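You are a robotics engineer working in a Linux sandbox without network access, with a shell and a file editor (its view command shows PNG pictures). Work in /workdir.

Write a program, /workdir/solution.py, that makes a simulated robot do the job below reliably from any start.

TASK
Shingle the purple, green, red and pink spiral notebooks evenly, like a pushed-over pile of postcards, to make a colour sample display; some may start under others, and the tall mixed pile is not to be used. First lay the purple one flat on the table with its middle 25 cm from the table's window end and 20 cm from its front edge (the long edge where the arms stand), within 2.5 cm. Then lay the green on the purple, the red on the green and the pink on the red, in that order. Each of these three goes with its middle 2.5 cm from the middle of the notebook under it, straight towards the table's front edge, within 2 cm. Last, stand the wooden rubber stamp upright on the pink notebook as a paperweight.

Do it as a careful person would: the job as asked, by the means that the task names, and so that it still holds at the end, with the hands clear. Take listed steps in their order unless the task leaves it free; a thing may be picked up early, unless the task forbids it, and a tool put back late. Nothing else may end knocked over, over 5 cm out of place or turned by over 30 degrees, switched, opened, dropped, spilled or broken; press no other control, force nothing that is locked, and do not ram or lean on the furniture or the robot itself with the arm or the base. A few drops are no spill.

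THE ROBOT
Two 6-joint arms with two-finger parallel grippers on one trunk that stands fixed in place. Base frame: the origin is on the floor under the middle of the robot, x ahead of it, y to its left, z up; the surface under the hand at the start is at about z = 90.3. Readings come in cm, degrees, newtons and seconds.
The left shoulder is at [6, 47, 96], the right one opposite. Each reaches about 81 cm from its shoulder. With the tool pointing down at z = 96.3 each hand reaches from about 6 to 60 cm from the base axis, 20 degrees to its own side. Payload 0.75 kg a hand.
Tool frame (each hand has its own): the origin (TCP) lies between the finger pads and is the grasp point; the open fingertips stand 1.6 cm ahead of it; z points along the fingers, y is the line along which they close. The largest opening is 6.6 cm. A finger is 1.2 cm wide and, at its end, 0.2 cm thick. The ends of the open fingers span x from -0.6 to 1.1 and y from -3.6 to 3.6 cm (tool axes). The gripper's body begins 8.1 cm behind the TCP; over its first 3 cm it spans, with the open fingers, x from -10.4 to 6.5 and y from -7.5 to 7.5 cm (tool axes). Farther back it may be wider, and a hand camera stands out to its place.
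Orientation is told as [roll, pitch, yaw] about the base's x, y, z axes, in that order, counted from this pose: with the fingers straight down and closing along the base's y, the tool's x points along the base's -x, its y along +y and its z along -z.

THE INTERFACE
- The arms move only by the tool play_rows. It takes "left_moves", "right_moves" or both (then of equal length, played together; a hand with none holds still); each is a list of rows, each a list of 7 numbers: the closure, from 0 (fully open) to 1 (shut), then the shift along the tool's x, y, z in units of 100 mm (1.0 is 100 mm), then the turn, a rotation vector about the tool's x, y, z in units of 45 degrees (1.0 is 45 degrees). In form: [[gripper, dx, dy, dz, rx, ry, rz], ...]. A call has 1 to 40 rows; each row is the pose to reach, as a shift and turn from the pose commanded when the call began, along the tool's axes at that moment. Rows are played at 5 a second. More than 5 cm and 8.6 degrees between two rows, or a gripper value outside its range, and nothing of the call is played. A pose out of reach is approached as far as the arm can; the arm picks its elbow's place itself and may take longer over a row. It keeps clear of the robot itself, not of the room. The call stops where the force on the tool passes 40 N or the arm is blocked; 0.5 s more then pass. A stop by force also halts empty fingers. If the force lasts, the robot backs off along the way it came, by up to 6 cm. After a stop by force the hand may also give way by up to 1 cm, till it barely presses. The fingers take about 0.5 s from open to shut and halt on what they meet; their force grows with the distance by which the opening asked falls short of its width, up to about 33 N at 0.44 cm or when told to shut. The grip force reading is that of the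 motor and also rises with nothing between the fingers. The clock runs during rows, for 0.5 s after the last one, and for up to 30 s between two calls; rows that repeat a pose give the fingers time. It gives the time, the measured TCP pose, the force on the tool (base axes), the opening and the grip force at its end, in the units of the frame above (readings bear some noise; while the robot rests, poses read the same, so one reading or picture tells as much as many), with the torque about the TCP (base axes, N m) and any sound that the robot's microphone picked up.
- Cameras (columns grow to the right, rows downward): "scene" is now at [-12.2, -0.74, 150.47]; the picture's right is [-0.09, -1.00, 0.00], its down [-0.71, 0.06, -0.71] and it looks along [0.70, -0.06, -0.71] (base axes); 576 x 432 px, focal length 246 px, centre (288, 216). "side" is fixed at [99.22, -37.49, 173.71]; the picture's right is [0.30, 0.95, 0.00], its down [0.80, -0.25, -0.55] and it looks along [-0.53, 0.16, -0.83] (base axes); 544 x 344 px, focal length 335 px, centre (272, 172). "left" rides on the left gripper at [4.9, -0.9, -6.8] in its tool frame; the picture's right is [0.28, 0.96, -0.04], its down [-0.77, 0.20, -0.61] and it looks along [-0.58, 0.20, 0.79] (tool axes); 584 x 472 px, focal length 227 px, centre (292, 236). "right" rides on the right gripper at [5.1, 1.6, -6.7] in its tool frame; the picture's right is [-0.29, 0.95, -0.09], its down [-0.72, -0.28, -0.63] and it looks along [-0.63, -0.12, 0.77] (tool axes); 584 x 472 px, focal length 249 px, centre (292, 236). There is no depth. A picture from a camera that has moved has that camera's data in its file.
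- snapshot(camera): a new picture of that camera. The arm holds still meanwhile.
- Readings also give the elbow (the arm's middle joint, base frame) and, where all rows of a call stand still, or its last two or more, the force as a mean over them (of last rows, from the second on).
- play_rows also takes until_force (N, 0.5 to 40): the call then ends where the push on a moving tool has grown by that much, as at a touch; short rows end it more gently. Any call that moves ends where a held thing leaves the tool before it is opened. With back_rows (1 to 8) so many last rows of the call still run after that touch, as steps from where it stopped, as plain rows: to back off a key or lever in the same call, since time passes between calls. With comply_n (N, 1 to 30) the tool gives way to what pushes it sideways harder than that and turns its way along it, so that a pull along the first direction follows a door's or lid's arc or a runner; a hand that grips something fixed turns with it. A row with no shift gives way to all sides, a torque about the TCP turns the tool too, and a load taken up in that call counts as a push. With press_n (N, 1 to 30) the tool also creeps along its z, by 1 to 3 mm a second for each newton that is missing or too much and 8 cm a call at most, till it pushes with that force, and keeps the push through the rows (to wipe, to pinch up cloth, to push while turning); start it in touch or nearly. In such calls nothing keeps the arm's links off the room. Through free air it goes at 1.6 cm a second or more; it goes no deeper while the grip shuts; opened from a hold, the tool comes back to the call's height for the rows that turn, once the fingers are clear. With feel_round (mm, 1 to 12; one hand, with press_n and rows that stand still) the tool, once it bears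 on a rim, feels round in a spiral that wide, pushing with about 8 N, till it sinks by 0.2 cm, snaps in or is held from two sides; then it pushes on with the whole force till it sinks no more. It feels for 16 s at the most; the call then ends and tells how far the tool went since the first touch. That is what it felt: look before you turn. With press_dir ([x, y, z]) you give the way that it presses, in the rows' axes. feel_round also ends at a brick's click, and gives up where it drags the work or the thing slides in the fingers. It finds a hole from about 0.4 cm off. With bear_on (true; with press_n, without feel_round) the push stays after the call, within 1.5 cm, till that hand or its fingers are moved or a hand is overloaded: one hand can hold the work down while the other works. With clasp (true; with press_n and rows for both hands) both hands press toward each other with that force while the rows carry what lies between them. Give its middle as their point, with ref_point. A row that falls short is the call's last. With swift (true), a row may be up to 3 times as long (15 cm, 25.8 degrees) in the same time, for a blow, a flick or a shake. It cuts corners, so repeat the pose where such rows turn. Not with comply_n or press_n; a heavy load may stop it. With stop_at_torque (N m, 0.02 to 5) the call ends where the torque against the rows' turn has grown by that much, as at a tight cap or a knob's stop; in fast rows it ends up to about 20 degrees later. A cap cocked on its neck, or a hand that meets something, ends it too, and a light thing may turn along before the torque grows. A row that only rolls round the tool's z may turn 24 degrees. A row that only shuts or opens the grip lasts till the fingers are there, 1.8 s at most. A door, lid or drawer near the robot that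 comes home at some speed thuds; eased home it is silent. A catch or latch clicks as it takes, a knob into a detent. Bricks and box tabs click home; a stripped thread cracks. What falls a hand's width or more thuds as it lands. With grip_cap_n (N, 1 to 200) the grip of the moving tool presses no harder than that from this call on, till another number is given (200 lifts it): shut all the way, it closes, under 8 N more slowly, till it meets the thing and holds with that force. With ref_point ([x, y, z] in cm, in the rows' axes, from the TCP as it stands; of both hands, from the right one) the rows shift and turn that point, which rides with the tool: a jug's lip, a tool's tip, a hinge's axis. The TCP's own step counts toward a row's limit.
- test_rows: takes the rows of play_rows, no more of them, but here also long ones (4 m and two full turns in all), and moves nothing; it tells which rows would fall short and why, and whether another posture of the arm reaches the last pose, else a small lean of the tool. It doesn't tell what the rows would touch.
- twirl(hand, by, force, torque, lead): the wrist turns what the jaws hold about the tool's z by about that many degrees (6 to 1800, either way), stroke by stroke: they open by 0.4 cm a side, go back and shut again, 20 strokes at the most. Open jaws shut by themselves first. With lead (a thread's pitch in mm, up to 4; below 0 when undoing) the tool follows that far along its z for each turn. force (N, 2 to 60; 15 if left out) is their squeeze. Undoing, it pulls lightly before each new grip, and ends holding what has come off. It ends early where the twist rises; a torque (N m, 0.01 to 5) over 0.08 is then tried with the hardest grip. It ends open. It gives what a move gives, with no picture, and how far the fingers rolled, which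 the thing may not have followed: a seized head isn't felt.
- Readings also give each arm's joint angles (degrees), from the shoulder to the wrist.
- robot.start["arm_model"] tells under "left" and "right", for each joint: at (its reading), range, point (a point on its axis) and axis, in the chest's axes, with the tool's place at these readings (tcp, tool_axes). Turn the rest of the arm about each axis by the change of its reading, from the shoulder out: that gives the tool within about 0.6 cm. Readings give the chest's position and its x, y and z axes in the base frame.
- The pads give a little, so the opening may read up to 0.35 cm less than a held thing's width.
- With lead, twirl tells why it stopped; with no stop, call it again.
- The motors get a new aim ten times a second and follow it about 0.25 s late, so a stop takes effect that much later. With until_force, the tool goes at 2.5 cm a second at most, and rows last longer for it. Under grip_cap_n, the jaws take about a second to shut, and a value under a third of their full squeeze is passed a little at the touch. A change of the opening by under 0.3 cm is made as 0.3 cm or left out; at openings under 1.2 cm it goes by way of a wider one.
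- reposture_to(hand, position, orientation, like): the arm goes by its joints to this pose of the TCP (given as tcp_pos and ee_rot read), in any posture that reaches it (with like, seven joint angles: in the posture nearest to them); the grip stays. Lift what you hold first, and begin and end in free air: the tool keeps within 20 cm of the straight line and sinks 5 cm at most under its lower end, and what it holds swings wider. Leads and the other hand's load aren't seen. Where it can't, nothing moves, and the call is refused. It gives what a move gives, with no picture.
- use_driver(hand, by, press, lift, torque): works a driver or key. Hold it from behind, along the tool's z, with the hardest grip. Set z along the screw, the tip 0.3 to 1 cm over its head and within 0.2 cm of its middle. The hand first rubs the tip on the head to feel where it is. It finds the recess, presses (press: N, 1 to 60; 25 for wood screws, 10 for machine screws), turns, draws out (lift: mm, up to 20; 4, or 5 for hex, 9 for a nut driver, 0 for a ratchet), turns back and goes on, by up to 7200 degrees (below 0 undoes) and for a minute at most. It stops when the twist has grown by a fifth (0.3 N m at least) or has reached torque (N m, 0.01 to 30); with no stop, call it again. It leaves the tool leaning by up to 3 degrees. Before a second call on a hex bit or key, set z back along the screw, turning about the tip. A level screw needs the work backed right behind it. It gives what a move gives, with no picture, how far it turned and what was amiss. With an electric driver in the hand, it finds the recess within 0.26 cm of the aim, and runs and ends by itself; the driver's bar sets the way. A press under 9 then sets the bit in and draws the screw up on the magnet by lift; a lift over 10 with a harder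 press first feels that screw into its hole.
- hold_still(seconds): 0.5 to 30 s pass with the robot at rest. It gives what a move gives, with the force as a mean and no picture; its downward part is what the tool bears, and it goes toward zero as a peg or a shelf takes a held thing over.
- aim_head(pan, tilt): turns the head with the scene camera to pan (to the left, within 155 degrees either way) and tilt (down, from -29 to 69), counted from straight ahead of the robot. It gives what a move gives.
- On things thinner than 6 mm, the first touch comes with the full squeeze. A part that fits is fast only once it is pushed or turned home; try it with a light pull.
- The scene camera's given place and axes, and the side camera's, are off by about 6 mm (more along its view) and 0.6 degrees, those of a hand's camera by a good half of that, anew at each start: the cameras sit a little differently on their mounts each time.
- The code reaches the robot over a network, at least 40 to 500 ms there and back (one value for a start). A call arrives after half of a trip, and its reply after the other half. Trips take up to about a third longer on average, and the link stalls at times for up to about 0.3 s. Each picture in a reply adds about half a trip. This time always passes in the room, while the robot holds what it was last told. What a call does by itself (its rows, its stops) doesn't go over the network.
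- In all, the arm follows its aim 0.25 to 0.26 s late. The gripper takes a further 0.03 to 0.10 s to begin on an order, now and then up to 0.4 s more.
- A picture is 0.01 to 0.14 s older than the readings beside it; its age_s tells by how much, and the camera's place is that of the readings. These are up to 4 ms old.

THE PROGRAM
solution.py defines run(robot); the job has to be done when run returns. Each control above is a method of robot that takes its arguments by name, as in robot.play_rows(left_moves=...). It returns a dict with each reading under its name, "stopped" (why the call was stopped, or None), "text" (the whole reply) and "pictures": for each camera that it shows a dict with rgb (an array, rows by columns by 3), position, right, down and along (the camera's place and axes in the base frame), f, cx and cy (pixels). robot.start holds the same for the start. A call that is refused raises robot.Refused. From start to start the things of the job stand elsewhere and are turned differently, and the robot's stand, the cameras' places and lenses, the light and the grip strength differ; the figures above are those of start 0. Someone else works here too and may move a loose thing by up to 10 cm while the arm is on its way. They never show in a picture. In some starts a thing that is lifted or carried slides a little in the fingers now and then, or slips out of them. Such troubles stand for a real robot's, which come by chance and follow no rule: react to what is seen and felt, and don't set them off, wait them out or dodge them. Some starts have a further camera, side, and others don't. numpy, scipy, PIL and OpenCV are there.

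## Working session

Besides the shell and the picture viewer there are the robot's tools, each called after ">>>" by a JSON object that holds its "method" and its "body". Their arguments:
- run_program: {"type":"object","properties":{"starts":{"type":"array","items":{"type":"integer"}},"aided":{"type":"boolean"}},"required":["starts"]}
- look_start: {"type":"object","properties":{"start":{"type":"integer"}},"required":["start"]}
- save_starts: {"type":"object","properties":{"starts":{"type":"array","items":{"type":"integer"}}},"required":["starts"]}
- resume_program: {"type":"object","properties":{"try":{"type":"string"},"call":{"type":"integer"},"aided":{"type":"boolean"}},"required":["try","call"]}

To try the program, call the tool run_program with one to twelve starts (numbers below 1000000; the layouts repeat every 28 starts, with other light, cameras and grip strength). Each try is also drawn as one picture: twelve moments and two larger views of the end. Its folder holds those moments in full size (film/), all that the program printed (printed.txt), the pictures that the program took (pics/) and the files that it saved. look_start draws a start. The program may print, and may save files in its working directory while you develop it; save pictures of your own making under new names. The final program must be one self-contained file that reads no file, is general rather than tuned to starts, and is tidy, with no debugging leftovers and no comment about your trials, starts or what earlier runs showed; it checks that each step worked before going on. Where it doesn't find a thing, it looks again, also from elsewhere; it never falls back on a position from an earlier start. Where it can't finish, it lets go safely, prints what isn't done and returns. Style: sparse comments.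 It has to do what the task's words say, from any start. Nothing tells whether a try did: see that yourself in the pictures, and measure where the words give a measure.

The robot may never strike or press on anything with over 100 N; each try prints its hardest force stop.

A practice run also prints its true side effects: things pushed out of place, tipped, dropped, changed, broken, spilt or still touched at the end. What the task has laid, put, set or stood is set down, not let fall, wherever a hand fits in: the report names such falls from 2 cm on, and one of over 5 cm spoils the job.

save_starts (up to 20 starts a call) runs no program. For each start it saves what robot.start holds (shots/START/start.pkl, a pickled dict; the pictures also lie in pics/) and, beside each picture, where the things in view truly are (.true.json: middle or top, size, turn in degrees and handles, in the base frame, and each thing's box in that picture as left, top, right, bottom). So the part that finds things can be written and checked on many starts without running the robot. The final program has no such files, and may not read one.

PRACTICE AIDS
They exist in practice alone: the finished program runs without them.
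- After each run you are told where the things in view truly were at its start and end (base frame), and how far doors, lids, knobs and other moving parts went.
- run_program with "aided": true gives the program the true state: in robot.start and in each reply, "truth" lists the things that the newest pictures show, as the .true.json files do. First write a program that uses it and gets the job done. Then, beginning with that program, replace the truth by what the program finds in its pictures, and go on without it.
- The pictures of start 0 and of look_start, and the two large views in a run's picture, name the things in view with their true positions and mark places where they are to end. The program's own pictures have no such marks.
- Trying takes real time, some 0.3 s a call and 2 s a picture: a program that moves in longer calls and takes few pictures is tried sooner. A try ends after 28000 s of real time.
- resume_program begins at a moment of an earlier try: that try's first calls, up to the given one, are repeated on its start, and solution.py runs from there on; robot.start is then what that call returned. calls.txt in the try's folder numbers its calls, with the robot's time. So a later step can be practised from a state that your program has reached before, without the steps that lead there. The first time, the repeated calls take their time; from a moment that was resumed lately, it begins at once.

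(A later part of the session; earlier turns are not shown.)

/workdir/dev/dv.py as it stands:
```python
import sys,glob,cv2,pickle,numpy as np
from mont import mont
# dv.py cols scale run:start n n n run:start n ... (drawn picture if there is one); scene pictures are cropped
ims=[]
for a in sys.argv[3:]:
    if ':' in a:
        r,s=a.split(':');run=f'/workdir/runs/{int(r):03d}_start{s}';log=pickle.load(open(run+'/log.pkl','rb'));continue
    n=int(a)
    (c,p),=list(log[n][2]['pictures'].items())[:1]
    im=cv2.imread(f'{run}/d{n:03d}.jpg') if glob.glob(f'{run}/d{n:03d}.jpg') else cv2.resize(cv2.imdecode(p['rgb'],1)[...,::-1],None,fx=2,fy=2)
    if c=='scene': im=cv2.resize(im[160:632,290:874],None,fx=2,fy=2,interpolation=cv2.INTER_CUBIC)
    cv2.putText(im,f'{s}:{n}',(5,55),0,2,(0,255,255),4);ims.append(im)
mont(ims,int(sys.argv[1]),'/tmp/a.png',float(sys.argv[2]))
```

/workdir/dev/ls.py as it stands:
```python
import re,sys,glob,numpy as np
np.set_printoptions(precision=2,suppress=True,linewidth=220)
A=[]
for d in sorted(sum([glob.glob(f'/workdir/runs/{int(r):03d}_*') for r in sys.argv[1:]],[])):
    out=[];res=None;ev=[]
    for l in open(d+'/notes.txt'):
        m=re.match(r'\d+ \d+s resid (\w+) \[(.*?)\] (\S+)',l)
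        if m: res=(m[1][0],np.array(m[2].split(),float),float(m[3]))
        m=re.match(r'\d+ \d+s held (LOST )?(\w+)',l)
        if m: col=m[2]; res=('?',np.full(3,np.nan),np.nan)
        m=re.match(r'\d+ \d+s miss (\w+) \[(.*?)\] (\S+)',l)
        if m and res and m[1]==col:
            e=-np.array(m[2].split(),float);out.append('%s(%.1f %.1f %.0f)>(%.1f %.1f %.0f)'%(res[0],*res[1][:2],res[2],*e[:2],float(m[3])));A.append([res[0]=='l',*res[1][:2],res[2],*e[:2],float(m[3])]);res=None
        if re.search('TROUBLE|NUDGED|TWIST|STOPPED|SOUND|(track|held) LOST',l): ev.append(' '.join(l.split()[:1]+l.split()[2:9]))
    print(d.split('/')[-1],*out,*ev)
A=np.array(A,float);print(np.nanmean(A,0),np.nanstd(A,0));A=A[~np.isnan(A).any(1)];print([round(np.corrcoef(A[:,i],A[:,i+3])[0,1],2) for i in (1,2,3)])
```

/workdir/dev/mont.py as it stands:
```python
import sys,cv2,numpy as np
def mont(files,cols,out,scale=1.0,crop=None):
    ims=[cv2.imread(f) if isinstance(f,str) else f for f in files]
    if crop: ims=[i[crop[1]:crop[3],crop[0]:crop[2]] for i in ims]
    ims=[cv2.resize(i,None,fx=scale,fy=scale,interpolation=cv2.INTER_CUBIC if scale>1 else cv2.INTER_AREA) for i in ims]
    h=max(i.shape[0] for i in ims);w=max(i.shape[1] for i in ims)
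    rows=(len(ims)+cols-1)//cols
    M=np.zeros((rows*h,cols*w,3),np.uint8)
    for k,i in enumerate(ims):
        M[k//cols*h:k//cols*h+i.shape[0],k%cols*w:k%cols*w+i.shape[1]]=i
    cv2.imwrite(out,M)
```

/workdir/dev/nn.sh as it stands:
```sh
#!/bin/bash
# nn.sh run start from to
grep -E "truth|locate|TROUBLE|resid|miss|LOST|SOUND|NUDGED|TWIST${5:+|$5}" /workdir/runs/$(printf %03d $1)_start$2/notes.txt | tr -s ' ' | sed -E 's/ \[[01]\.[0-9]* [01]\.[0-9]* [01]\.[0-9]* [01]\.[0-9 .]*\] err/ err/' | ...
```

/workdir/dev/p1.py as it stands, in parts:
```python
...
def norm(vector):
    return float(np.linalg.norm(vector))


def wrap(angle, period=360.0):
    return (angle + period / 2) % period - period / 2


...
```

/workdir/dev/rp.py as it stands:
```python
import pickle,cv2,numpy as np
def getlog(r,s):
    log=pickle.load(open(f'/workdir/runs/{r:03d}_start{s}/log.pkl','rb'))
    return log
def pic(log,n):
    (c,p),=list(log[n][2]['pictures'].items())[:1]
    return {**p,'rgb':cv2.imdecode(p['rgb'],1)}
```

>>> {"method": "run_program", "body": {"starts": [20,23,25,26,27], "aided": true}}

```text
start 20: the program ran to its end; ended at 320 s after 214 calls; force stops 0; side effects: none; picture: runs/015_start20/film.png
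truly, at the start (base frame, cm): spiral notebook middle [39.2, -16.2, 90.2], turned -97.0 degrees; packing table window end top [56.7, -5.0, 89.1], turned -97.0 degrees; spiral notebook middle [40.7, -16.4, 89.4], turned -97.0 degrees; spiral notebook middle [42.5, 10.6, 90.2], turned -97.0 degrees; spiral notebook middle [44.0, 10.8, 89.4], turned -97.0 degrees; rubber stamp middle [60.8, -12.8, 93.0], turned -157.0 degrees; notebook cover middle [39.3, -16.0, 90.6], turned to -0.0 degrees (shut 0.0, open 185.0); notebook cover middle [40.7, -16.2, 89.8], turned to -0.0 degrees (shut 0.0, open 185.0); notebook cover middle [42.5, 10.8, 90.6], turned to -0.0 degrees (shut 0.0, open 185.0); notebook cover middle [44.0, 10.6, 89.8], turned to -0.0 degrees (shut 0.0, open 185.0); tape reel middle [39.9, -49.8, 96.4], turned to 0.1 degrees (shut 0.0, open 360.0); tape dispenser middle [37.9, -49.5, 93.7], turned -97.0 degrees; nipper handle middle [62.0, -43.8, 89.6], turned to -0.0 degrees (shut 0.0, open 16.0); wire nippers middle [66.0, -42.5, 89.6], turned -142.0 degrees; spiral notebook middle [60.4, -55.0, 93.4], turned -91.0 degrees; notebook cover middle [60.4, -55.2, 93.8], turned to -0.0 degrees (shut 0.0, open 185.0)
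truly, at the end (base frame, cm): spiral notebook middle [48.7, -3.8, 89.4], turned -97.0 degrees; packing table window end top [56.7, -5.0, 89.1], turned -97.0 degrees; spiral notebook middle [46.6, -3.8, 90.2], turned -96.0 degrees; spiral notebook middle [44.8, -3.0, 91.0], turned -99.0 degrees; spiral notebook middle [43.2, -2.0, 91.8], turned -98.0 degrees; rubber stamp middle [44.3, -2.5, 96.2], turned -140.0 degrees; tape end middle [34.5, -49.1, 99.6], its own corners [[30.3, -47.4, 97.9], [30.0, -49.8, 97.9], [38.6, -50.8, 101.6], [38.9, -48.5, 101.6]], 100% lying open; tape reel middle [39.9, -49.8, 96.4], turned to 0.1 degrees (shut 0.0, open 360.0); tape dispenser middle [37.9, -49.5, 93.7], turned -97.0 degrees; wrapping film sheet middle [33.8, -73.1, 89.1], its own corners [[23.9, -54.5, 89.1], [18.4, -87.4, 89.1], [43.6, -91.7, 89.1], [49.2, -58.7, 89.1]], 100% lying open; wrapping film sheet middle [33.8, -73.2, 89.1], its own corners [[23.8, -54.7, 89.1], [18.6, -87.7, 89.1], [43.9, -91.7, 89.1], [49.1, -58.7, 89.1]], 100% lying open; wrapping film sheet middle [33.9, -73.4, 89.1], its own corners [[23.8, -55.0, 89.1], [18.7, -88.0, 89.1], [44.1, -91.9, 89.1], [49.1, -58.9, 89.1]], 100% lying open; notebook cover middle [57.8, -61.5, 94.6], turned to -0.0 degrees (shut 0.0, open 185.0); notebook cover middle [60.4, -55.2, 93.8], turned to -0.0 degrees (shut 0.0, open 185.0); spiral notebook middle [60.4, -55.0, 93.4], turned -91.0 degrees; spiral notebook middle [57.8, -61.6, 94.2], turned -69.0 degrees
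truly, parts that move: notebook cover turns from 0 (shut) to 185 (open) degrees: -0 at the start, -0 to -0 on the way, -0 at the end; notebook cover turns from 0 (shut) to 185 (open) degrees: -0 at the start, -0 to -0 on the way, -0 at the end; notebook cover turns from 0 (shut) to 185 (open) degrees: -0 at the start, -0 to -0 on the way, -0 at the end; notebook cover turns from 0 (shut) to 185 (open) degrees: -0 at the start, -0 to -0 on the way, -0 at the end; tape reel turns from 0 (shut) to 360 (open) degrees: 0.1 at the start, 0.1 to 0.1 on the way, 0.1 at the end; nipper handle turns from 0 (shut) to 16 (open) degrees: -0 at the start, -0 to -0 on the way, -0 at the end; notebook cover turns from 0 (shut) to 185 (open) degrees: -0 at the start, -0 to -0 on the way, -0 at the end; notebook cover turns from 0 (shut) to 185 (open) degrees: -0 at the start, -0 to -0 on the way, -0 at the end
Setback: the red notebook is not where it was
Setback: the red notebook is not where it was
Done.

start 23: the program ran to its end; ended at 381 s after 228 calls; force stops 0; side effects: none; picture: runs/015_start23/film.png
truly, at the start (base frame, cm): spiral notebook middle [41.9, -29.0, 91.2], turned -90.0 degrees; packing table window end top [57.8, -15.7, 90.1], turned -90.0 degrees; spiral notebook middle [43.4, -29.0, 90.4], turned -90.0 degrees; spiral notebook middle [41.7, -2.0, 91.2], turned -90.0 degrees; spiral notebook middle [43.2, -1.6, 90.4], turned -90.0 degrees; rubber stamp middle [67.1, -24.8, 94.0], turned 138.0 degrees; notebook cover middle [41.7, -1.8, 91.6], turned to -0.0 degrees (shut 0.0, open 185.0); notebook cover middle [43.2, -1.8, 90.8], turned to -0.0 degrees (shut 0.0, open 185.0); notebook cover middle [41.9, -28.8, 91.6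], turned to -0.0 degrees (shut 0.0, open 185.0); notebook cover middle [43.4, -28.8, 90.8], turned to -0.0 degrees (shut 0.0, open 185.0); tape end middle [41.5, -62.2, 100.6], its own corners [[37.1, -61.0, 98.9], [37.1, -63.4, 98.9], [45.8, -63.4, 102.6], [45.8, -61.0, 102.6]], 100% lying open; tape reel middle [46.8, -62.2, 97.4], turned to 0.1 degrees (shut 0.0, open 360.0); tape dispenser middle [44.8, -62.2, 94.7], turned -90.0 degrees; wire nippers middle [62.0, -55.3, 90.6], turned -79.0 degrees
truly, at the end (base frame, cm): spiral notebook middle [50.5, -16.1, 90.4], turned -88.0 degrees; packing table window end top [57.8, -15.7, 90.1], turned -90.0 degrees; spiral notebook middle [48.7, -16.5, 91.2], turned -87.0 degrees; spiral notebook middle [46.5, -16.8, 92.0], turned -87.0 degrees; spiral notebook middle [44.0, -16.7, 92.8], turned -87.0 degrees; rubber stamp middle [45.1, -17.2, 97.2], turned 156.0 degrees; tape end middle [41.5, -62.2, 100.6], its own corners [[37.1, -61.0, 98.9], [37.1, -63.4, 98.9], [45.8, -63.4, 102.6], [45.8, -61.0, 102.6]], 100% lying open; tape reel middle [46.8, -62.2, 97.4], turned to 0.1 degrees (shut 0.0, open 360.0); tape dispenser middle [44.8, -62.2, 94.7], turned -90.0 degrees; notebook cover middle [44.0, -16.9, 93.2], turned to -0.0 degrees (shut 0.0, open 185.0); notebook cover middle [46.5, -16.7, 92.4], turned to -0.0 degrees (shut 0.0, open 185.0); notebook cover middle [48.7, -16.3, 91.6], turned to -0.0 degrees (shut 0.0, open 185.0); notebook cover middle [50.5, -15.9, 90.8], turned to -0.0 degrees (shut 0.0, open 185.0); wire nippers middle [62.0, -55.3, 90.6], turned -79.0 degrees; nipper handle middle [61.4, -59.4, 90.6], turned to -0.0 degrees (shut 0.0, open 16.0)
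truly, parts that move: notebook cover turns from 0 (shut) to 185 (open) degrees: -0 at the start, -0 to -0 on the way, -0 at the end; notebook cover turns from 0 (shut) to 185 (open) degrees: -0 at the start, -0 to -0 on the way, -0 at the end; notebook cover turns from 0 (shut) to 185 (open) degrees: -0 at the start, -0 to -0 on the way, -0 at the end; notebook cover turns from 0 (shut) to 185 (open) degrees: -0 at the start, -0 to -0 on the way, -0 at the end; tape reel turns from 0 (shut) to 360 (open) degrees: 0.1 at the start, 0.1 to 0.1 on the way, 0.1 at the end; nipper handle turns from 0 (shut) to 16 (open) degrees: -0 at the start, -0 to -0 on the way, -0 at the end; notebook cover turns from 0 (shut) to 185 (open) degrees: -0 at the start, -0 to -0 on the way, -0 at the end; notebook cover turns from 0 (shut) to 185 (open) degrees: -0 at the start, -0 to -0 on the way, -0 at the end
Done.

start 25: the program ran to its end; ended at 323 s after 222 calls; force stops 0; side effects: none; picture: runs/015_start25/film.png
truly, at the start (base frame, cm): spiral notebook middle [34.3, -11.6, 91.8], turned -89.0 degrees; packing table window end top [50.1, 1.8, 90.7], turned -89.0 degrees; spiral notebook middle [35.8, -11.5, 91.0], turned -89.0 degrees; spiral notebook middle [33.9, 15.4, 91.8], turned -89.0 degrees; spiral notebook middle [35.4, 15.8, 91.0], turned -89.0 degrees; rubber stamp middle [55.2, -20.3, 94.6], turned -160.0 degrees; notebook cover middle [33.9, 15.6, 92.2], turned to -0.0 degrees (shut 0.0, open 185.0); notebook cover middle [35.4, 15.6, 91.4], turned to -0.0 degrees (shut 0.0, open 185.0); notebook cover middle [34.3, -11.4, 92.2], turned to -0.0 degrees (shut 0.0, open 185.0); notebook cover middle [35.8, -11.4, 91.4], turned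 to -0.0 degrees (shut 0.0, open 185.0); tape end middle [34.0, -44.8, 101.3], its own corners [[29.7, -43.7, 99.6], [29.7, -46.1, 99.6], [38.3, -46.0, 103.2], [38.3, -43.6, 103.2]], 100% lying open; tape reel middle [39.4, -44.8, 98.0], turned to 0.1 degrees (shut 0.0, open 360.0); tape dispenser middle [37.4, -44.8, 95.3], turned -90.0 degrees; nipper handle middle [51.8, -36.9, 91.2], turned to -0.0 degrees (shut 0.0, open 16.0); wire nippers middle [55.3, -34.6, 91.2], turned -127.0 degrees; ink pad middle [65.8, 13.6, 91.5], turned -107.0 degrees
truly, at the end (base frame, cm): spiral notebook middle [42.4, 1.4, 91.0], turned -88.0 degrees; packing table window end top [50.1, 1.8, 90.7], turned -89.0 degrees; spiral notebook middle [40.0, 1.1, 91.8], turned -90.0 degrees; spiral notebook middle [37.5, 1.6, 92.6], turned -92.0 degrees; spiral notebook middle [35.2, 2.3, 93.4], turned -93.0 degrees; rubber stamp middle [37.2, 1.5, 97.8], turned -132.0 degrees; tape end middle [34.0, -44.8, 101.3], its own corners [[29.7, -43.7, 99.6], [29.7, -46.1, 99.6], [38.3, -46.0, 103.2], [38.3, -43.6, 103.2]], 100% lying open; tape reel middle [39.4, -44.8, 98.0], turned to 0.1 degrees (shut 0.0, open 360.0); tape dispenser middle [37.4, -44.8, 95.3], turned -90.0 degrees; nipper handle middle [51.8, -36.9, 91.2], turned to -0.0 degrees (shut 0.0, open 16.0); wire nippers middle [55.3, -34.6, 91.2], turned -127.0 degrees; wrapping film sheet middle [36.5, -68.7, 90.8], its own corners [[24.2, -51.6, 90.8], [23.2, -85.0, 90.8], [48.8, -85.8, 90.8], [49.8, -52.4, 90.8]], 100% lying open; wrapping film sheet middle [36.6, -68.8, 90.7], its own corners [[24.2, -51.8, 90.7], [23.4, -85.2, 90.7], [49.0, -85.8, 90.7], [49.8, -52.4, 90.7]], 100% lying open; wrapping film sheet middle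 [36.7, -69.0, 90.7], its own corners [[24.2, -52.1, 90.7], [23.6, -85.5, 90.7], [49.2, -85.9, 90.7], [49.8, -52.5, 90.7]], 100% lying open; notebook cover middle [58.7, -53.9, 96.2], turned to -0.0 degrees (shut 0.0, open 185.0); spiral notebook middle [58.8, -54.1, 95.8], turned -61.0 degrees
truly, parts that move: notebook cover turns from 0 (shut) to 185 (open) degrees: -0 at the start, -0 to -0 on the way, -0 at the end; notebook cover turns from 0 (shut) to 185 (open) degrees: -0 at the start, -0 to -0 on the way, -0 at the end; notebook cover turns from 0 (shut) to 185 (open) degrees: -0 at the start, -0 to -0 on the way, -0 at the end; notebook cover turns from 0 (shut) to 185 (open) degrees: -0 at the start, -0 to -0 on the way, -0 at the end; tape reel turns from 0 (shut) to 360 (open) degrees: 0.1 at the start, 0.1 to 0.1 on the way, 0.1 at the end; nipper handle turns from 0 (shut) to 16 (open) degrees: -0 at the start, -0 to -0 on the way, -0 at the end; notebook cover turns from 0 (shut) to 185 (open) degrees: -0 at the start, -0 to -0 on the way, -0 at the end; notebook cover turns from 0 (shut) to 185 (open) degrees: -0 at the start, -0 to -0 on the way, -0 at the end
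Done.

start 26: the program ran to its end; ended at 412 s after 222 calls; force stops 0; side effects: none; picture: runs/015_start26/film.png
truly, at the start (base frame, cm): spiral notebook middle [36.4, -22.7, 91.1], turned -88.0 degrees; packing table window end top [52.0, -9.0, 90.0], turned -88.0 degrees; spiral notebook middle [37.9, -22.7, 90.3], turned -88.0 degrees; spiral notebook middle [35.5, 4.3, 91.1], turned -88.0 degrees; spiral notebook middle [37.0, 4.7, 90.3], turned -88.0 degrees; rubber stamp middle [52.4, -22.5, 93.9], turned 175.0 degrees; notebook cover middle [35.5, 4.4, 91.5], turned to -0.0 degrees (shut 0.0, open 185.0); notebook cover middle [37.0, 4.5, 90.7], turned to -0.0 degrees (shut 0.0, open 185.0); notebook cover middle [36.4, -22.6, 91.5], turned to -0.0 degrees (shut 0.0, open 185.0); notebook cover middle [37.9, -22.5, 90.7], turned to -0.0 degrees (shut 0.0, open 185.0); tape end middle [36.9, -56.0, 100.5], its own corners [[32.5, -54.9, 98.8], [32.6, -57.3, 98.8], [41.2, -57.1, 102.5], [41.2, -54.7, 102.5]], 100% lying open; tape reel middle [42.3, -55.8, 97.3], turned to 0.1 degrees (shut 0.0, open 360.0); tape dispenser middle [40.3, -55.9, 94.6], turned -88.0 degrees; nipper handle middle [56.1, -46.4, 90.5], turned to -0.0 degrees (shut 0.0, open 16.0); marker pen middle [66.3, -15.8, 90.9], turned -37.0 degrees; wire nippers middle [59.9, -44.8, 90.5], turned -138.0 degrees
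truly, at the end (base frame, cm): spiral notebook middle [44.3, -9.4, 90.3], turned -86.0 degrees; packing table window end top [52.0, -9.0, 90.0], turned -88.0 degrees; spiral notebook middle [42.7, -9.7, 91.1], turned -87.0 degrees; spiral notebook middle [40.6, -10.1, 91.9], turned -88.0 degrees; spiral notebook middle [37.9, -10.1, 92.7], turned -89.0 degrees; rubber stamp middle [38.8, -10.4, 97.1], turned -165.0 degrees; tape end middle [36.9, -56.0, 100.5], its own corners [[32.5, -54.9, 98.8], [32.6, -57.3, 98.8], [41.2, -57.1, 102.5], [41.2, -54.7, 102.5]], 100% lying open; tape reel middle [42.3, -55.8, 97.3], turned to 0.1 degrees (shut 0.0, open 360.0); tape dispenser middle [40.3, -55.9, 94.6], turned -88.0 degrees; nipper handle middle [56.1, -46.4, 90.5], turned to -0.0 degrees (shut 0.0, open 16.0); notebook cover middle [37.9, -10.2, 93.1], turned to -0.0 degrees (shut 0.0, open 185.0); wire nippers middle [59.9, -44.8, 90.5], turned -138.0 degrees; notebook cover middle [40.6, -9.9, 92.3], turned to -0.0 degrees (shut 0.0, open 185.0); notebook cover middle [42.7, -9.5, 91.5], turned to -0.0 degrees (shut 0.0, open 185.0); notebook cover middle [44.2, -9.2, 90.7], turned to -0.0 degrees (shut 0.0, open 185.0); notebook cover middle [63.4, -58.0, 94.7], turned to -0.0 degrees (shut 0.0, open 185.0)
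truly, parts that move: notebook cover turns from 0 (shut) to 185 (open) degrees: -0 at the start, -0 to -0 on the way, -0 at the end; notebook cover turns from 0 (shut) to 185 (open) degrees: -0 at the start, -0 to -0 on the way, -0 at the end; notebook cover turns from 0 (shut) to 185 (open) degrees: -0 at the start, -0 to -0 on the way, -0 at the end; notebook cover turns from 0 (shut) to 185 (open) degrees: -0 at the start, -0 to -0 on the way, -0 at the end; tape reel turns from 0 (shut) to 360 (open) degrees: 0.1 at the start, 0.1 to 0.1 on the way, 0.1 at the end; nipper handle turns from 0 (shut) to 16 (open) degrees: -0 at the start, -0 to -0 on the way, -0 at the end; notebook cover turns from 0 (shut) to 185 (open) degrees: -0 at the start, -0 to -0 on the way, -0 at the end; notebook cover turns from 0 (shut) to 185 (open) degrees: -0 at the start, -0 to -0 on the way, -0 at the end
Done.

start 27: the program ran to its end; ended at 315 s after 230 calls; force stops 0; side effects: none; picture: runs/015_start27/film.png
truly, at the start (base frame, cm): spiral notebook middle [39.0, -21.3, 91.2], turned -84.0 degrees; packing table window end top [53.6, -6.6, 90.1], turned -84.0 degrees; spiral notebook middle [40.5, -21.2, 90.4], turned -84.0 degrees; spiral notebook middle [36.4, 5.6, 91.2], turned -84.0 degrees; spiral notebook middle [37.8, 6.1, 90.4], turned -84.0 degrees; rubber stamp middle [54.5, -21.1, 94.0], turned 83.0 degrees; notebook cover middle [36.4, 5.7, 91.6], turned to -0.0 degrees (shut 0.0, open 185.0); notebook cover middle [37.8, 5.9, 90.8], turned to -0.0 degrees (shut 0.0, open 185.0); notebook cover middle [39.0, -21.1, 91.6], turned to -0.0 degrees (shut 0.0, open 185.0); notebook cover middle [40.5, -21.0, 90.8], turned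 to -0.0 degrees (shut 0.0, open 185.0); tape end middle [41.6, -54.5, 100.6], its own corners [[37.1, -53.7, 98.9], [37.3, -56.1, 98.9], [45.9, -55.3, 102.6], [45.7, -52.9, 102.6]], 100% lying open; tape reel middle [46.9, -54.0, 97.4], turned to 0.1 degrees (shut 0.0, open 360.0); tape dispenser middle [44.9, -54.2, 94.7], turned -85.0 degrees
truly, at the end (base frame, cm): spiral notebook middle [45.5, -6.9, 90.4], turned -82.0 degrees; packing table window end top [53.6, -6.6, 90.1], turned -84.0 degrees; spiral notebook middle [43.9, -7.0, 91.2], turned -82.0 degrees; spiral notebook middle [42.1, -7.4, 92.0], turned -83.0 degrees; spiral notebook middle [40.2, -7.7, 92.8], turned -83.0 degrees; rubber stamp middle [40.8, -7.7, 97.2], turned 103.0 degrees; tape reel middle [46.9, -54.0, 97.4], turned to 0.1 degrees (shut 0.0, open 360.0); tape dispenser middle [44.9, -54.2, 94.7], turned -85.0 degrees; notebook cover middle [40.3, -7.9, 93.2], turned to -0.0 degrees (shut 0.0, open 185.0); notebook cover middle [42.0, -7.2, 92.4], turned to -0.0 degrees (shut 0.0, open 185.0); notebook cover middle [43.9, -6.9, 91.6], turned to -0.0 degrees (shut 0.0, open 185.0); notebook cover middle [45.5, -6.7, 90.8], turned to -0.0 degrees (shut 0.0, open 185.0)
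truly, parts that move: notebook cover turns from 0 (shut) to 185 (open) degrees: -0 at the start, -0 to -0 on the way, -0 at the end; notebook cover turns from 0 (shut) to 185 (open) degrees: -0 at the start, -0 to -0 on the way, -0 at the end; notebook cover turns from 0 (shut) to 185 (open) degrees: -0 at the start, -0 to -0 on the way, -0 at the end; notebook cover turns from 0 (shut) to 185 (open) degrees: -0 at the start, -0 to -0 on the way, -0 at the end; tape reel turns from 0 (shut) to 360 (open) degrees: 0.1 at the start, 0.1 to 0.1 on the way, 0.1 at the end; nipper handle turns from 0 (shut) to 16 (open) degrees: -0 at the start, -0 to -0 on the way, -0 at the end; notebook cover turns from 0 (shut) to 185 (open) degrees: -0 at the start, -0 to -0 on the way, -0 at the end; notebook cover turns from 0 (shut) to 185 (open) degrees: -0 at the start, -0 to -0 on the way, -0 at the end
Setback: the right arm stopped: stopped in row 9 (right hand): the held thing left the tool; the commanded pose is now the measured one
Done.
```

```bash
cd /workdir/dev && cat > fin.py <<'E'
# true end state of aided runs, in the true table frame
import sys,glob,re
from p2 import *
from rp import *
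np.set_printoptions(precision=1,suppress=True,linewidth=220)
A=[]
for d in sorted(sum([glob.glob(f'/workdir/runs/{int(r):03d}_*') for r in sys.argv[1:]],[])):
    r,s=map(int,re.findall(r'\d+',d));log=getlog(r,s)
    tr=log[0][2]['truth'];tab=[t for t in tr if 'table' in t['name']][0];zt=tab['top'][2]
    top=sorted([t for t in tr if t['name']=='spiral notebook' and zt+.7<t['centre'][2]<zt+2],key=lambda t:t['centre'][1])
    v=np.array(top[1]['centre'])-top[0]['centre'];v[2]=0;v/=norm(v);u=np.array([v[1],-v[0],0]);O=np.array(tab['top'])-28*u+25*v;R=np.column_stack([u,v,Z]);yaw=np.degrees(np.arctan2(u[1],u[0]))
    T=[(t['name'][0],R.T@(t['centre']-O),wrap(t['yaw']-yaw+90,180),t['tilt']) for t in log[-1][2]['truth'] if t['name'] in('spiral notebook','rubber stamp') and (R.T@(t['centre']-O))[1]>-62]
    T.sort(key=lambda t:t[1][2]);prev=np.array([22.5,-25,0]);out=[]
    for t in T[:4]:
        e=t[1]-prev+[2.5,0,0];prev=t[1];out.append('(%.1f %.1f y%.0f t%d)'%(*e[:2],t[2],t[3]));A.append([*e[:2],t[2]])
    print(r,s,*out,'stamp',T[-1][1]-prev,T[-1][3])
print(np.mean(A,0).round(2).tolist(),np.std(A,0).round(2).tolist())
E
python3 fin.py 15; python3 ls.py 15 | cut -c1-260; grep -h " strip " ../runs/015*/notes.txt | awk '{printf "%s %s/%s; ",$4,$5,$6}'; echo; grep -h -B1 TROUBLE ../runs/015_start20/notes.txt | cut -c1-200; n=$(grep STOPPED ../runs/015_start27/notes.txt | cut -d' ' -f1); ./nn.sh 15 27 $((n-12)) $((n+25)); for s in 20 23 25 26 27; do grep " align " ../runs/015_start$s/notes.txt | python3 -c "
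import sys,re,numpy as np
print(' '.join('%s%.1f'%(l.split()[3][0],np.linalg.norm(np.array(re.findall(r'\[(.*?)\]',l)[0].split(),float)[:3])) for l in sys.stdin))"; done
```

```text
15 20 (-0.1 0.2 y0 t0) (0.4 -0.3 y1 t0) (0.6 0.6 y-2 t0) (0.8 0.8 y-1 t0) stamp [ 1.2 -0.4  4.4] 0
15 23 (0.7 -0.3 y2 t0) (0.7 -0.4 y3 t0) (0.3 -0.3 y3 t0) (0.0 0.1 y3 t0) stamp [ 1.1 -0.5  4.4] 0
15 25 (0.3 -0.3 y1 t0) (0.1 -0.3 y-1 t0) (0.0 0.5 y-3 t0) (0.2 0.7 y-4 t0) stamp [ 2.  -0.8  4.4] 0
15 26 (0.3 -0.1 y2 t0) (0.9 -0.2 y1 t0) (0.4 -0.3 y0 t0) (-0.2 0.1 y-1 t0) stamp [ 0.9 -0.3  4.4] 0
15 27 (-0.1 0.5 y2 t0) (0.9 0.1 y2 t0) (0.7 -0.2 y1 t0) (0.6 -0.1 y1 t0) stamp [ 0.6 -0.1  4.4] 0
[0.37, 0.04, 0.56] [0.34, 0.38, 1.87]
015_start20 r(0.5 0.2 1)>(0.1 0.0 -0) r(0.5 0.1 -0)>(0.3 -0.2 1) l(0.6 0.2 2)>(0.6 0.6 -2) l(1.4 0.1 2)>(1.0 0.2 -2) 124 TROUBLE the red notebook is not where 129 TROUBLE the red notebook is not where
015_start23 r(0.3 -0.0 -1)>(0.6 -0.4 1) r(0.3 0.1 -0)>(0.7 -0.5 3) r(0.3 0.0 2)>(0.3 -0.3 3) r(0.4 -0.2 1)>(-0.0 -0.1 3)
015_start25 r(0.1 0.1 -0)>(0.1 -0.1 1) r(0.2 -0.2 -0)>(0.1 -0.2 -1) l(0.3 -0.1 -0)>(0.1 0.4 -2) l(0.5 0.0 -0)>(0.2 0.3 -3)
015_start26 r(0.4 -0.0 2)>(0.4 -0.4 3) r(0.4 -0.1 -1)>(0.9 -0.3 0) r(-0.1 -0.3 0)>(0.3 -0.4 -0) r(0.3 -0.2 -2)>(-0.2 -0.2 -1)
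015_start27 r(0.8 0.3 -1)>(0.2 0.1 3) r(0.3 0.3 0)>(0.8 0.0 3) r(0.3 0.1 0)>(0.7 -0.1 1) r(0.7 -0.1 3)>(0.6 -0.5 3) 131 STOPPED stopped in row 9 (right hand): 131 TROUBLE the right arm stopped: stopped in 195 TWIST 3.32
[ 0.2   0.43  0.02  0.46  0.39 -0.11  0.59] [0.4  0.3  0.16 1.17 0.33 0.29 2.07]
[np.float64(0.43), np.float64(0.37), np.float64(0.22)]
purple 1.2/1.38; purple 1.44/1.38; purple 1.44/1.38; purple 1.2/1.38; purple 1.44/1.37; green 0.0/1.1; green 0.0/1.08; red 1.44/0.66; purple 1.2/1.01; purple 1.2/1.02; purple 1.2/1.01; purple 1.2/1.01; purple 1.2/1.01; green 0.0/1.41; green 0.4/1.41; red 2.0/1.73; purple 1.6/1.62; purple 1.6/1.63; purple 1.6/1.62; purple 1.6/1.62; purple 1.6/1.62; green 1.2/1.62; green 1.2/1.63; red 1.6/1.54; purple 1.2/0.75; purple 1.2/0.76; purple 1.2/0.75; purple 1.2/0.76; purple 1.2/0.75; green 0.0/1.4; green 0.0/1.4; red 2.33/1.86; purple 1.44/0.92; purple 1.6/0.92; purple 1.44/0.92; purple 1.44/0.92; purple 1.44/0.92; green 0.0/1.04; green 0.0/1.04; red 1.6/1.07; 
124 182s align left red [-0.01  0.18  0.42 -1.78 -0.42 -1.32] [0.9  1.   0.4  0.   0.7  1.   0.55 0.  ]
124 182s TROUBLE the red notebook is not where it was
--
129 193s align left red [-0.02  0.01  0.46 -1.8  -0.38 -0.61] [0.9  1.   0.4  0.   0.7  1.   0.55 0.  ]
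129 193s TROUBLE the red notebook is not where it was
119 163s truth s[ 2.9 -11.9 1.1] y-1 t0 s[ 6.1 -11.5 0.3] y-1 t0
119 163s locate green [ 18.49 -24.86 1.6 ] 2.92 err [ 0.19 -0.3 0.1 ] -0.56
119 163s locate red [ 2.81 -12.03 1.6 ] 358.21 err [-0.13 -0.1 0.1 ] -1.27
119 163s miss green [-0.78 -0.04 0. ] 2.92
131 180s TROUBLE the right arm stopped: stopped in row 9 (right hand): the held thing left the tool; the commanded pose is now the measured one
134 186s truth s[ 4.5 -23.8 0.3] y11 t0
134 186s locate green [ 18.49 -24.87 1.6 ] 2.8 err [ 0.19 -0.3 0.1 ] -0.68
134 186s locate red [ 4.43 -24.07 0.8 ] 10.54 err [-0.08 -0.23 0.1 ] -0.94
134 186s miss green [-0.78 -0.03 0. ] 2.8
144 199s truth s[ 2.8 -24.2 0.3] y6 t0
144 199s locate green [ 18.49 -24.87 1.6 ] 2.9 err [ 0.19 -0.3 0.1 ] -0.58
144 199s locate red [ 2.6 -24.42 0.8 ] 6.24 err [-0.17 -0.25 0.1 ] -0.24
144 199s miss green [-0.78 -0.03 0. ] 2.9
r1.0 r0.7 r0.1 r0.2 r0.2 r0.2 r0.1 l1.3 l0.2 l0.1 l0.5 l0.5 l0.4 l0.3 l0.3 r0.2
r0.8 r0.8 r0.3 r0.2 r0.1 r0.6 r0.2 r0.1 r0.6 r0.2 r0.1 r0.2 r0.1 r0.3 r0.2 r0.1
r1.2 r1.1 r0.1 r0.1 r0.2 r0.0 r0.1 l0.8 l0.3 l0.1 l0.1 l0.5 l0.2 l0.2 r0.2
r1.0 r1.3 r0.2 r0.1 r0.7 r0.3 r0.2 r0.6 r0.2 r0.2 r0.3 r0.4 r0.4 r0.5 r0.2
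r1.5 r1.8 r0.1 r0.3 r0.1 r0.1 r0.2 r0.1 r0.5 r0.1 r0.1 r0.2 r0.3 r0.3 r0.2 r0.7
```

```bash
cd /workdir/dev && grep "align left" ../runs/015_start2[05]/notes.txt | cut -d: -f2 | tr -s ' ' | cut -c1-130; python3 dv.py 2 0.5 15:20 124 134
```

```text
101 148s align left red [ 0.96 -0.21 -0.9 6.31 -1.74 -1.54] [1. 1. 1. 1. 1. 1. 1. 1.]
104 150s align left red [-0.12 0.01 -0.1 -0.05 0.16 0.14] [1. 1. 1. 1. 1. 1. 1. 1.]
114 165s align left red [ 0.14 -0.01 -0.03 0.13 -0.02 -0.61] [1. 1. 1. 1. 0.7 1. 1. 1. ]
124 182s align left red [-0.01 0.18 0.42 -1.78 -0.42 -1.32] [0.9 1. 0.4 0. 0.7 1. 0.55 0. ]
129 193s align left red [-0.02 0.01 0.46 -1.8 -0.38 -0.61] [0.9 1. 0.4 0. 0.7 1. 0.55 0. ]
134 204s align left red [-0.02 -0.02 0.36 -1.55 -0.49 -0.89] [0.95 1. 0.45 0. 0.8 1. 0.65 0. ]
158 237s align left pink [-0.13 -0.11 -0.25 0.07 -0.49 0.35] [1. 1. 1. 1.]
168 254s align left pink [ 0.24 0.12 -0.03 -0.45 -0.5 -0.03] [0.35 0. 0.75 1. ]
101 147s align left red [-0.34 0.13 -0.67 3.89 -3.87 -5.23] [1. 1. 1. 1. 0.3 1. 1. 1. ]
111 162s align left red [ 0.29 -0.02 0.09 0.22 0.67 -0.2 ] [1. 1. 0.3 0.7 0.85 1. 0.8 0.7 ]
121 176s align left red [-0.05 -0.08 -0.09 -0.18 -0.22 0.07] [1. 1. 0.45 0.7 0.7 1. 1. 0.9 ]
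131 191s align left red [-0.05 -0. -0.02 -0.11 -0.03 -0.05] [1. 1. 0.4 0.7 0.8 1. 0.9 0.8]
141 206s align left red [-0.29 -0.14 0.42 -0.59 -0.12 0.62] [1. 1. 0.65 0. 1. 1. 0.95 0. ]
168 243s align left pink [ 0.07 -0.13 -0.18 0.08 -0.46 0.45] [0.6 0.8 1. 1. ]
180 260s align left pink [ 0.05 -0.15 -0.06 0.25 -0.13 0.51] [0.65 0. 1. 1. ]
```

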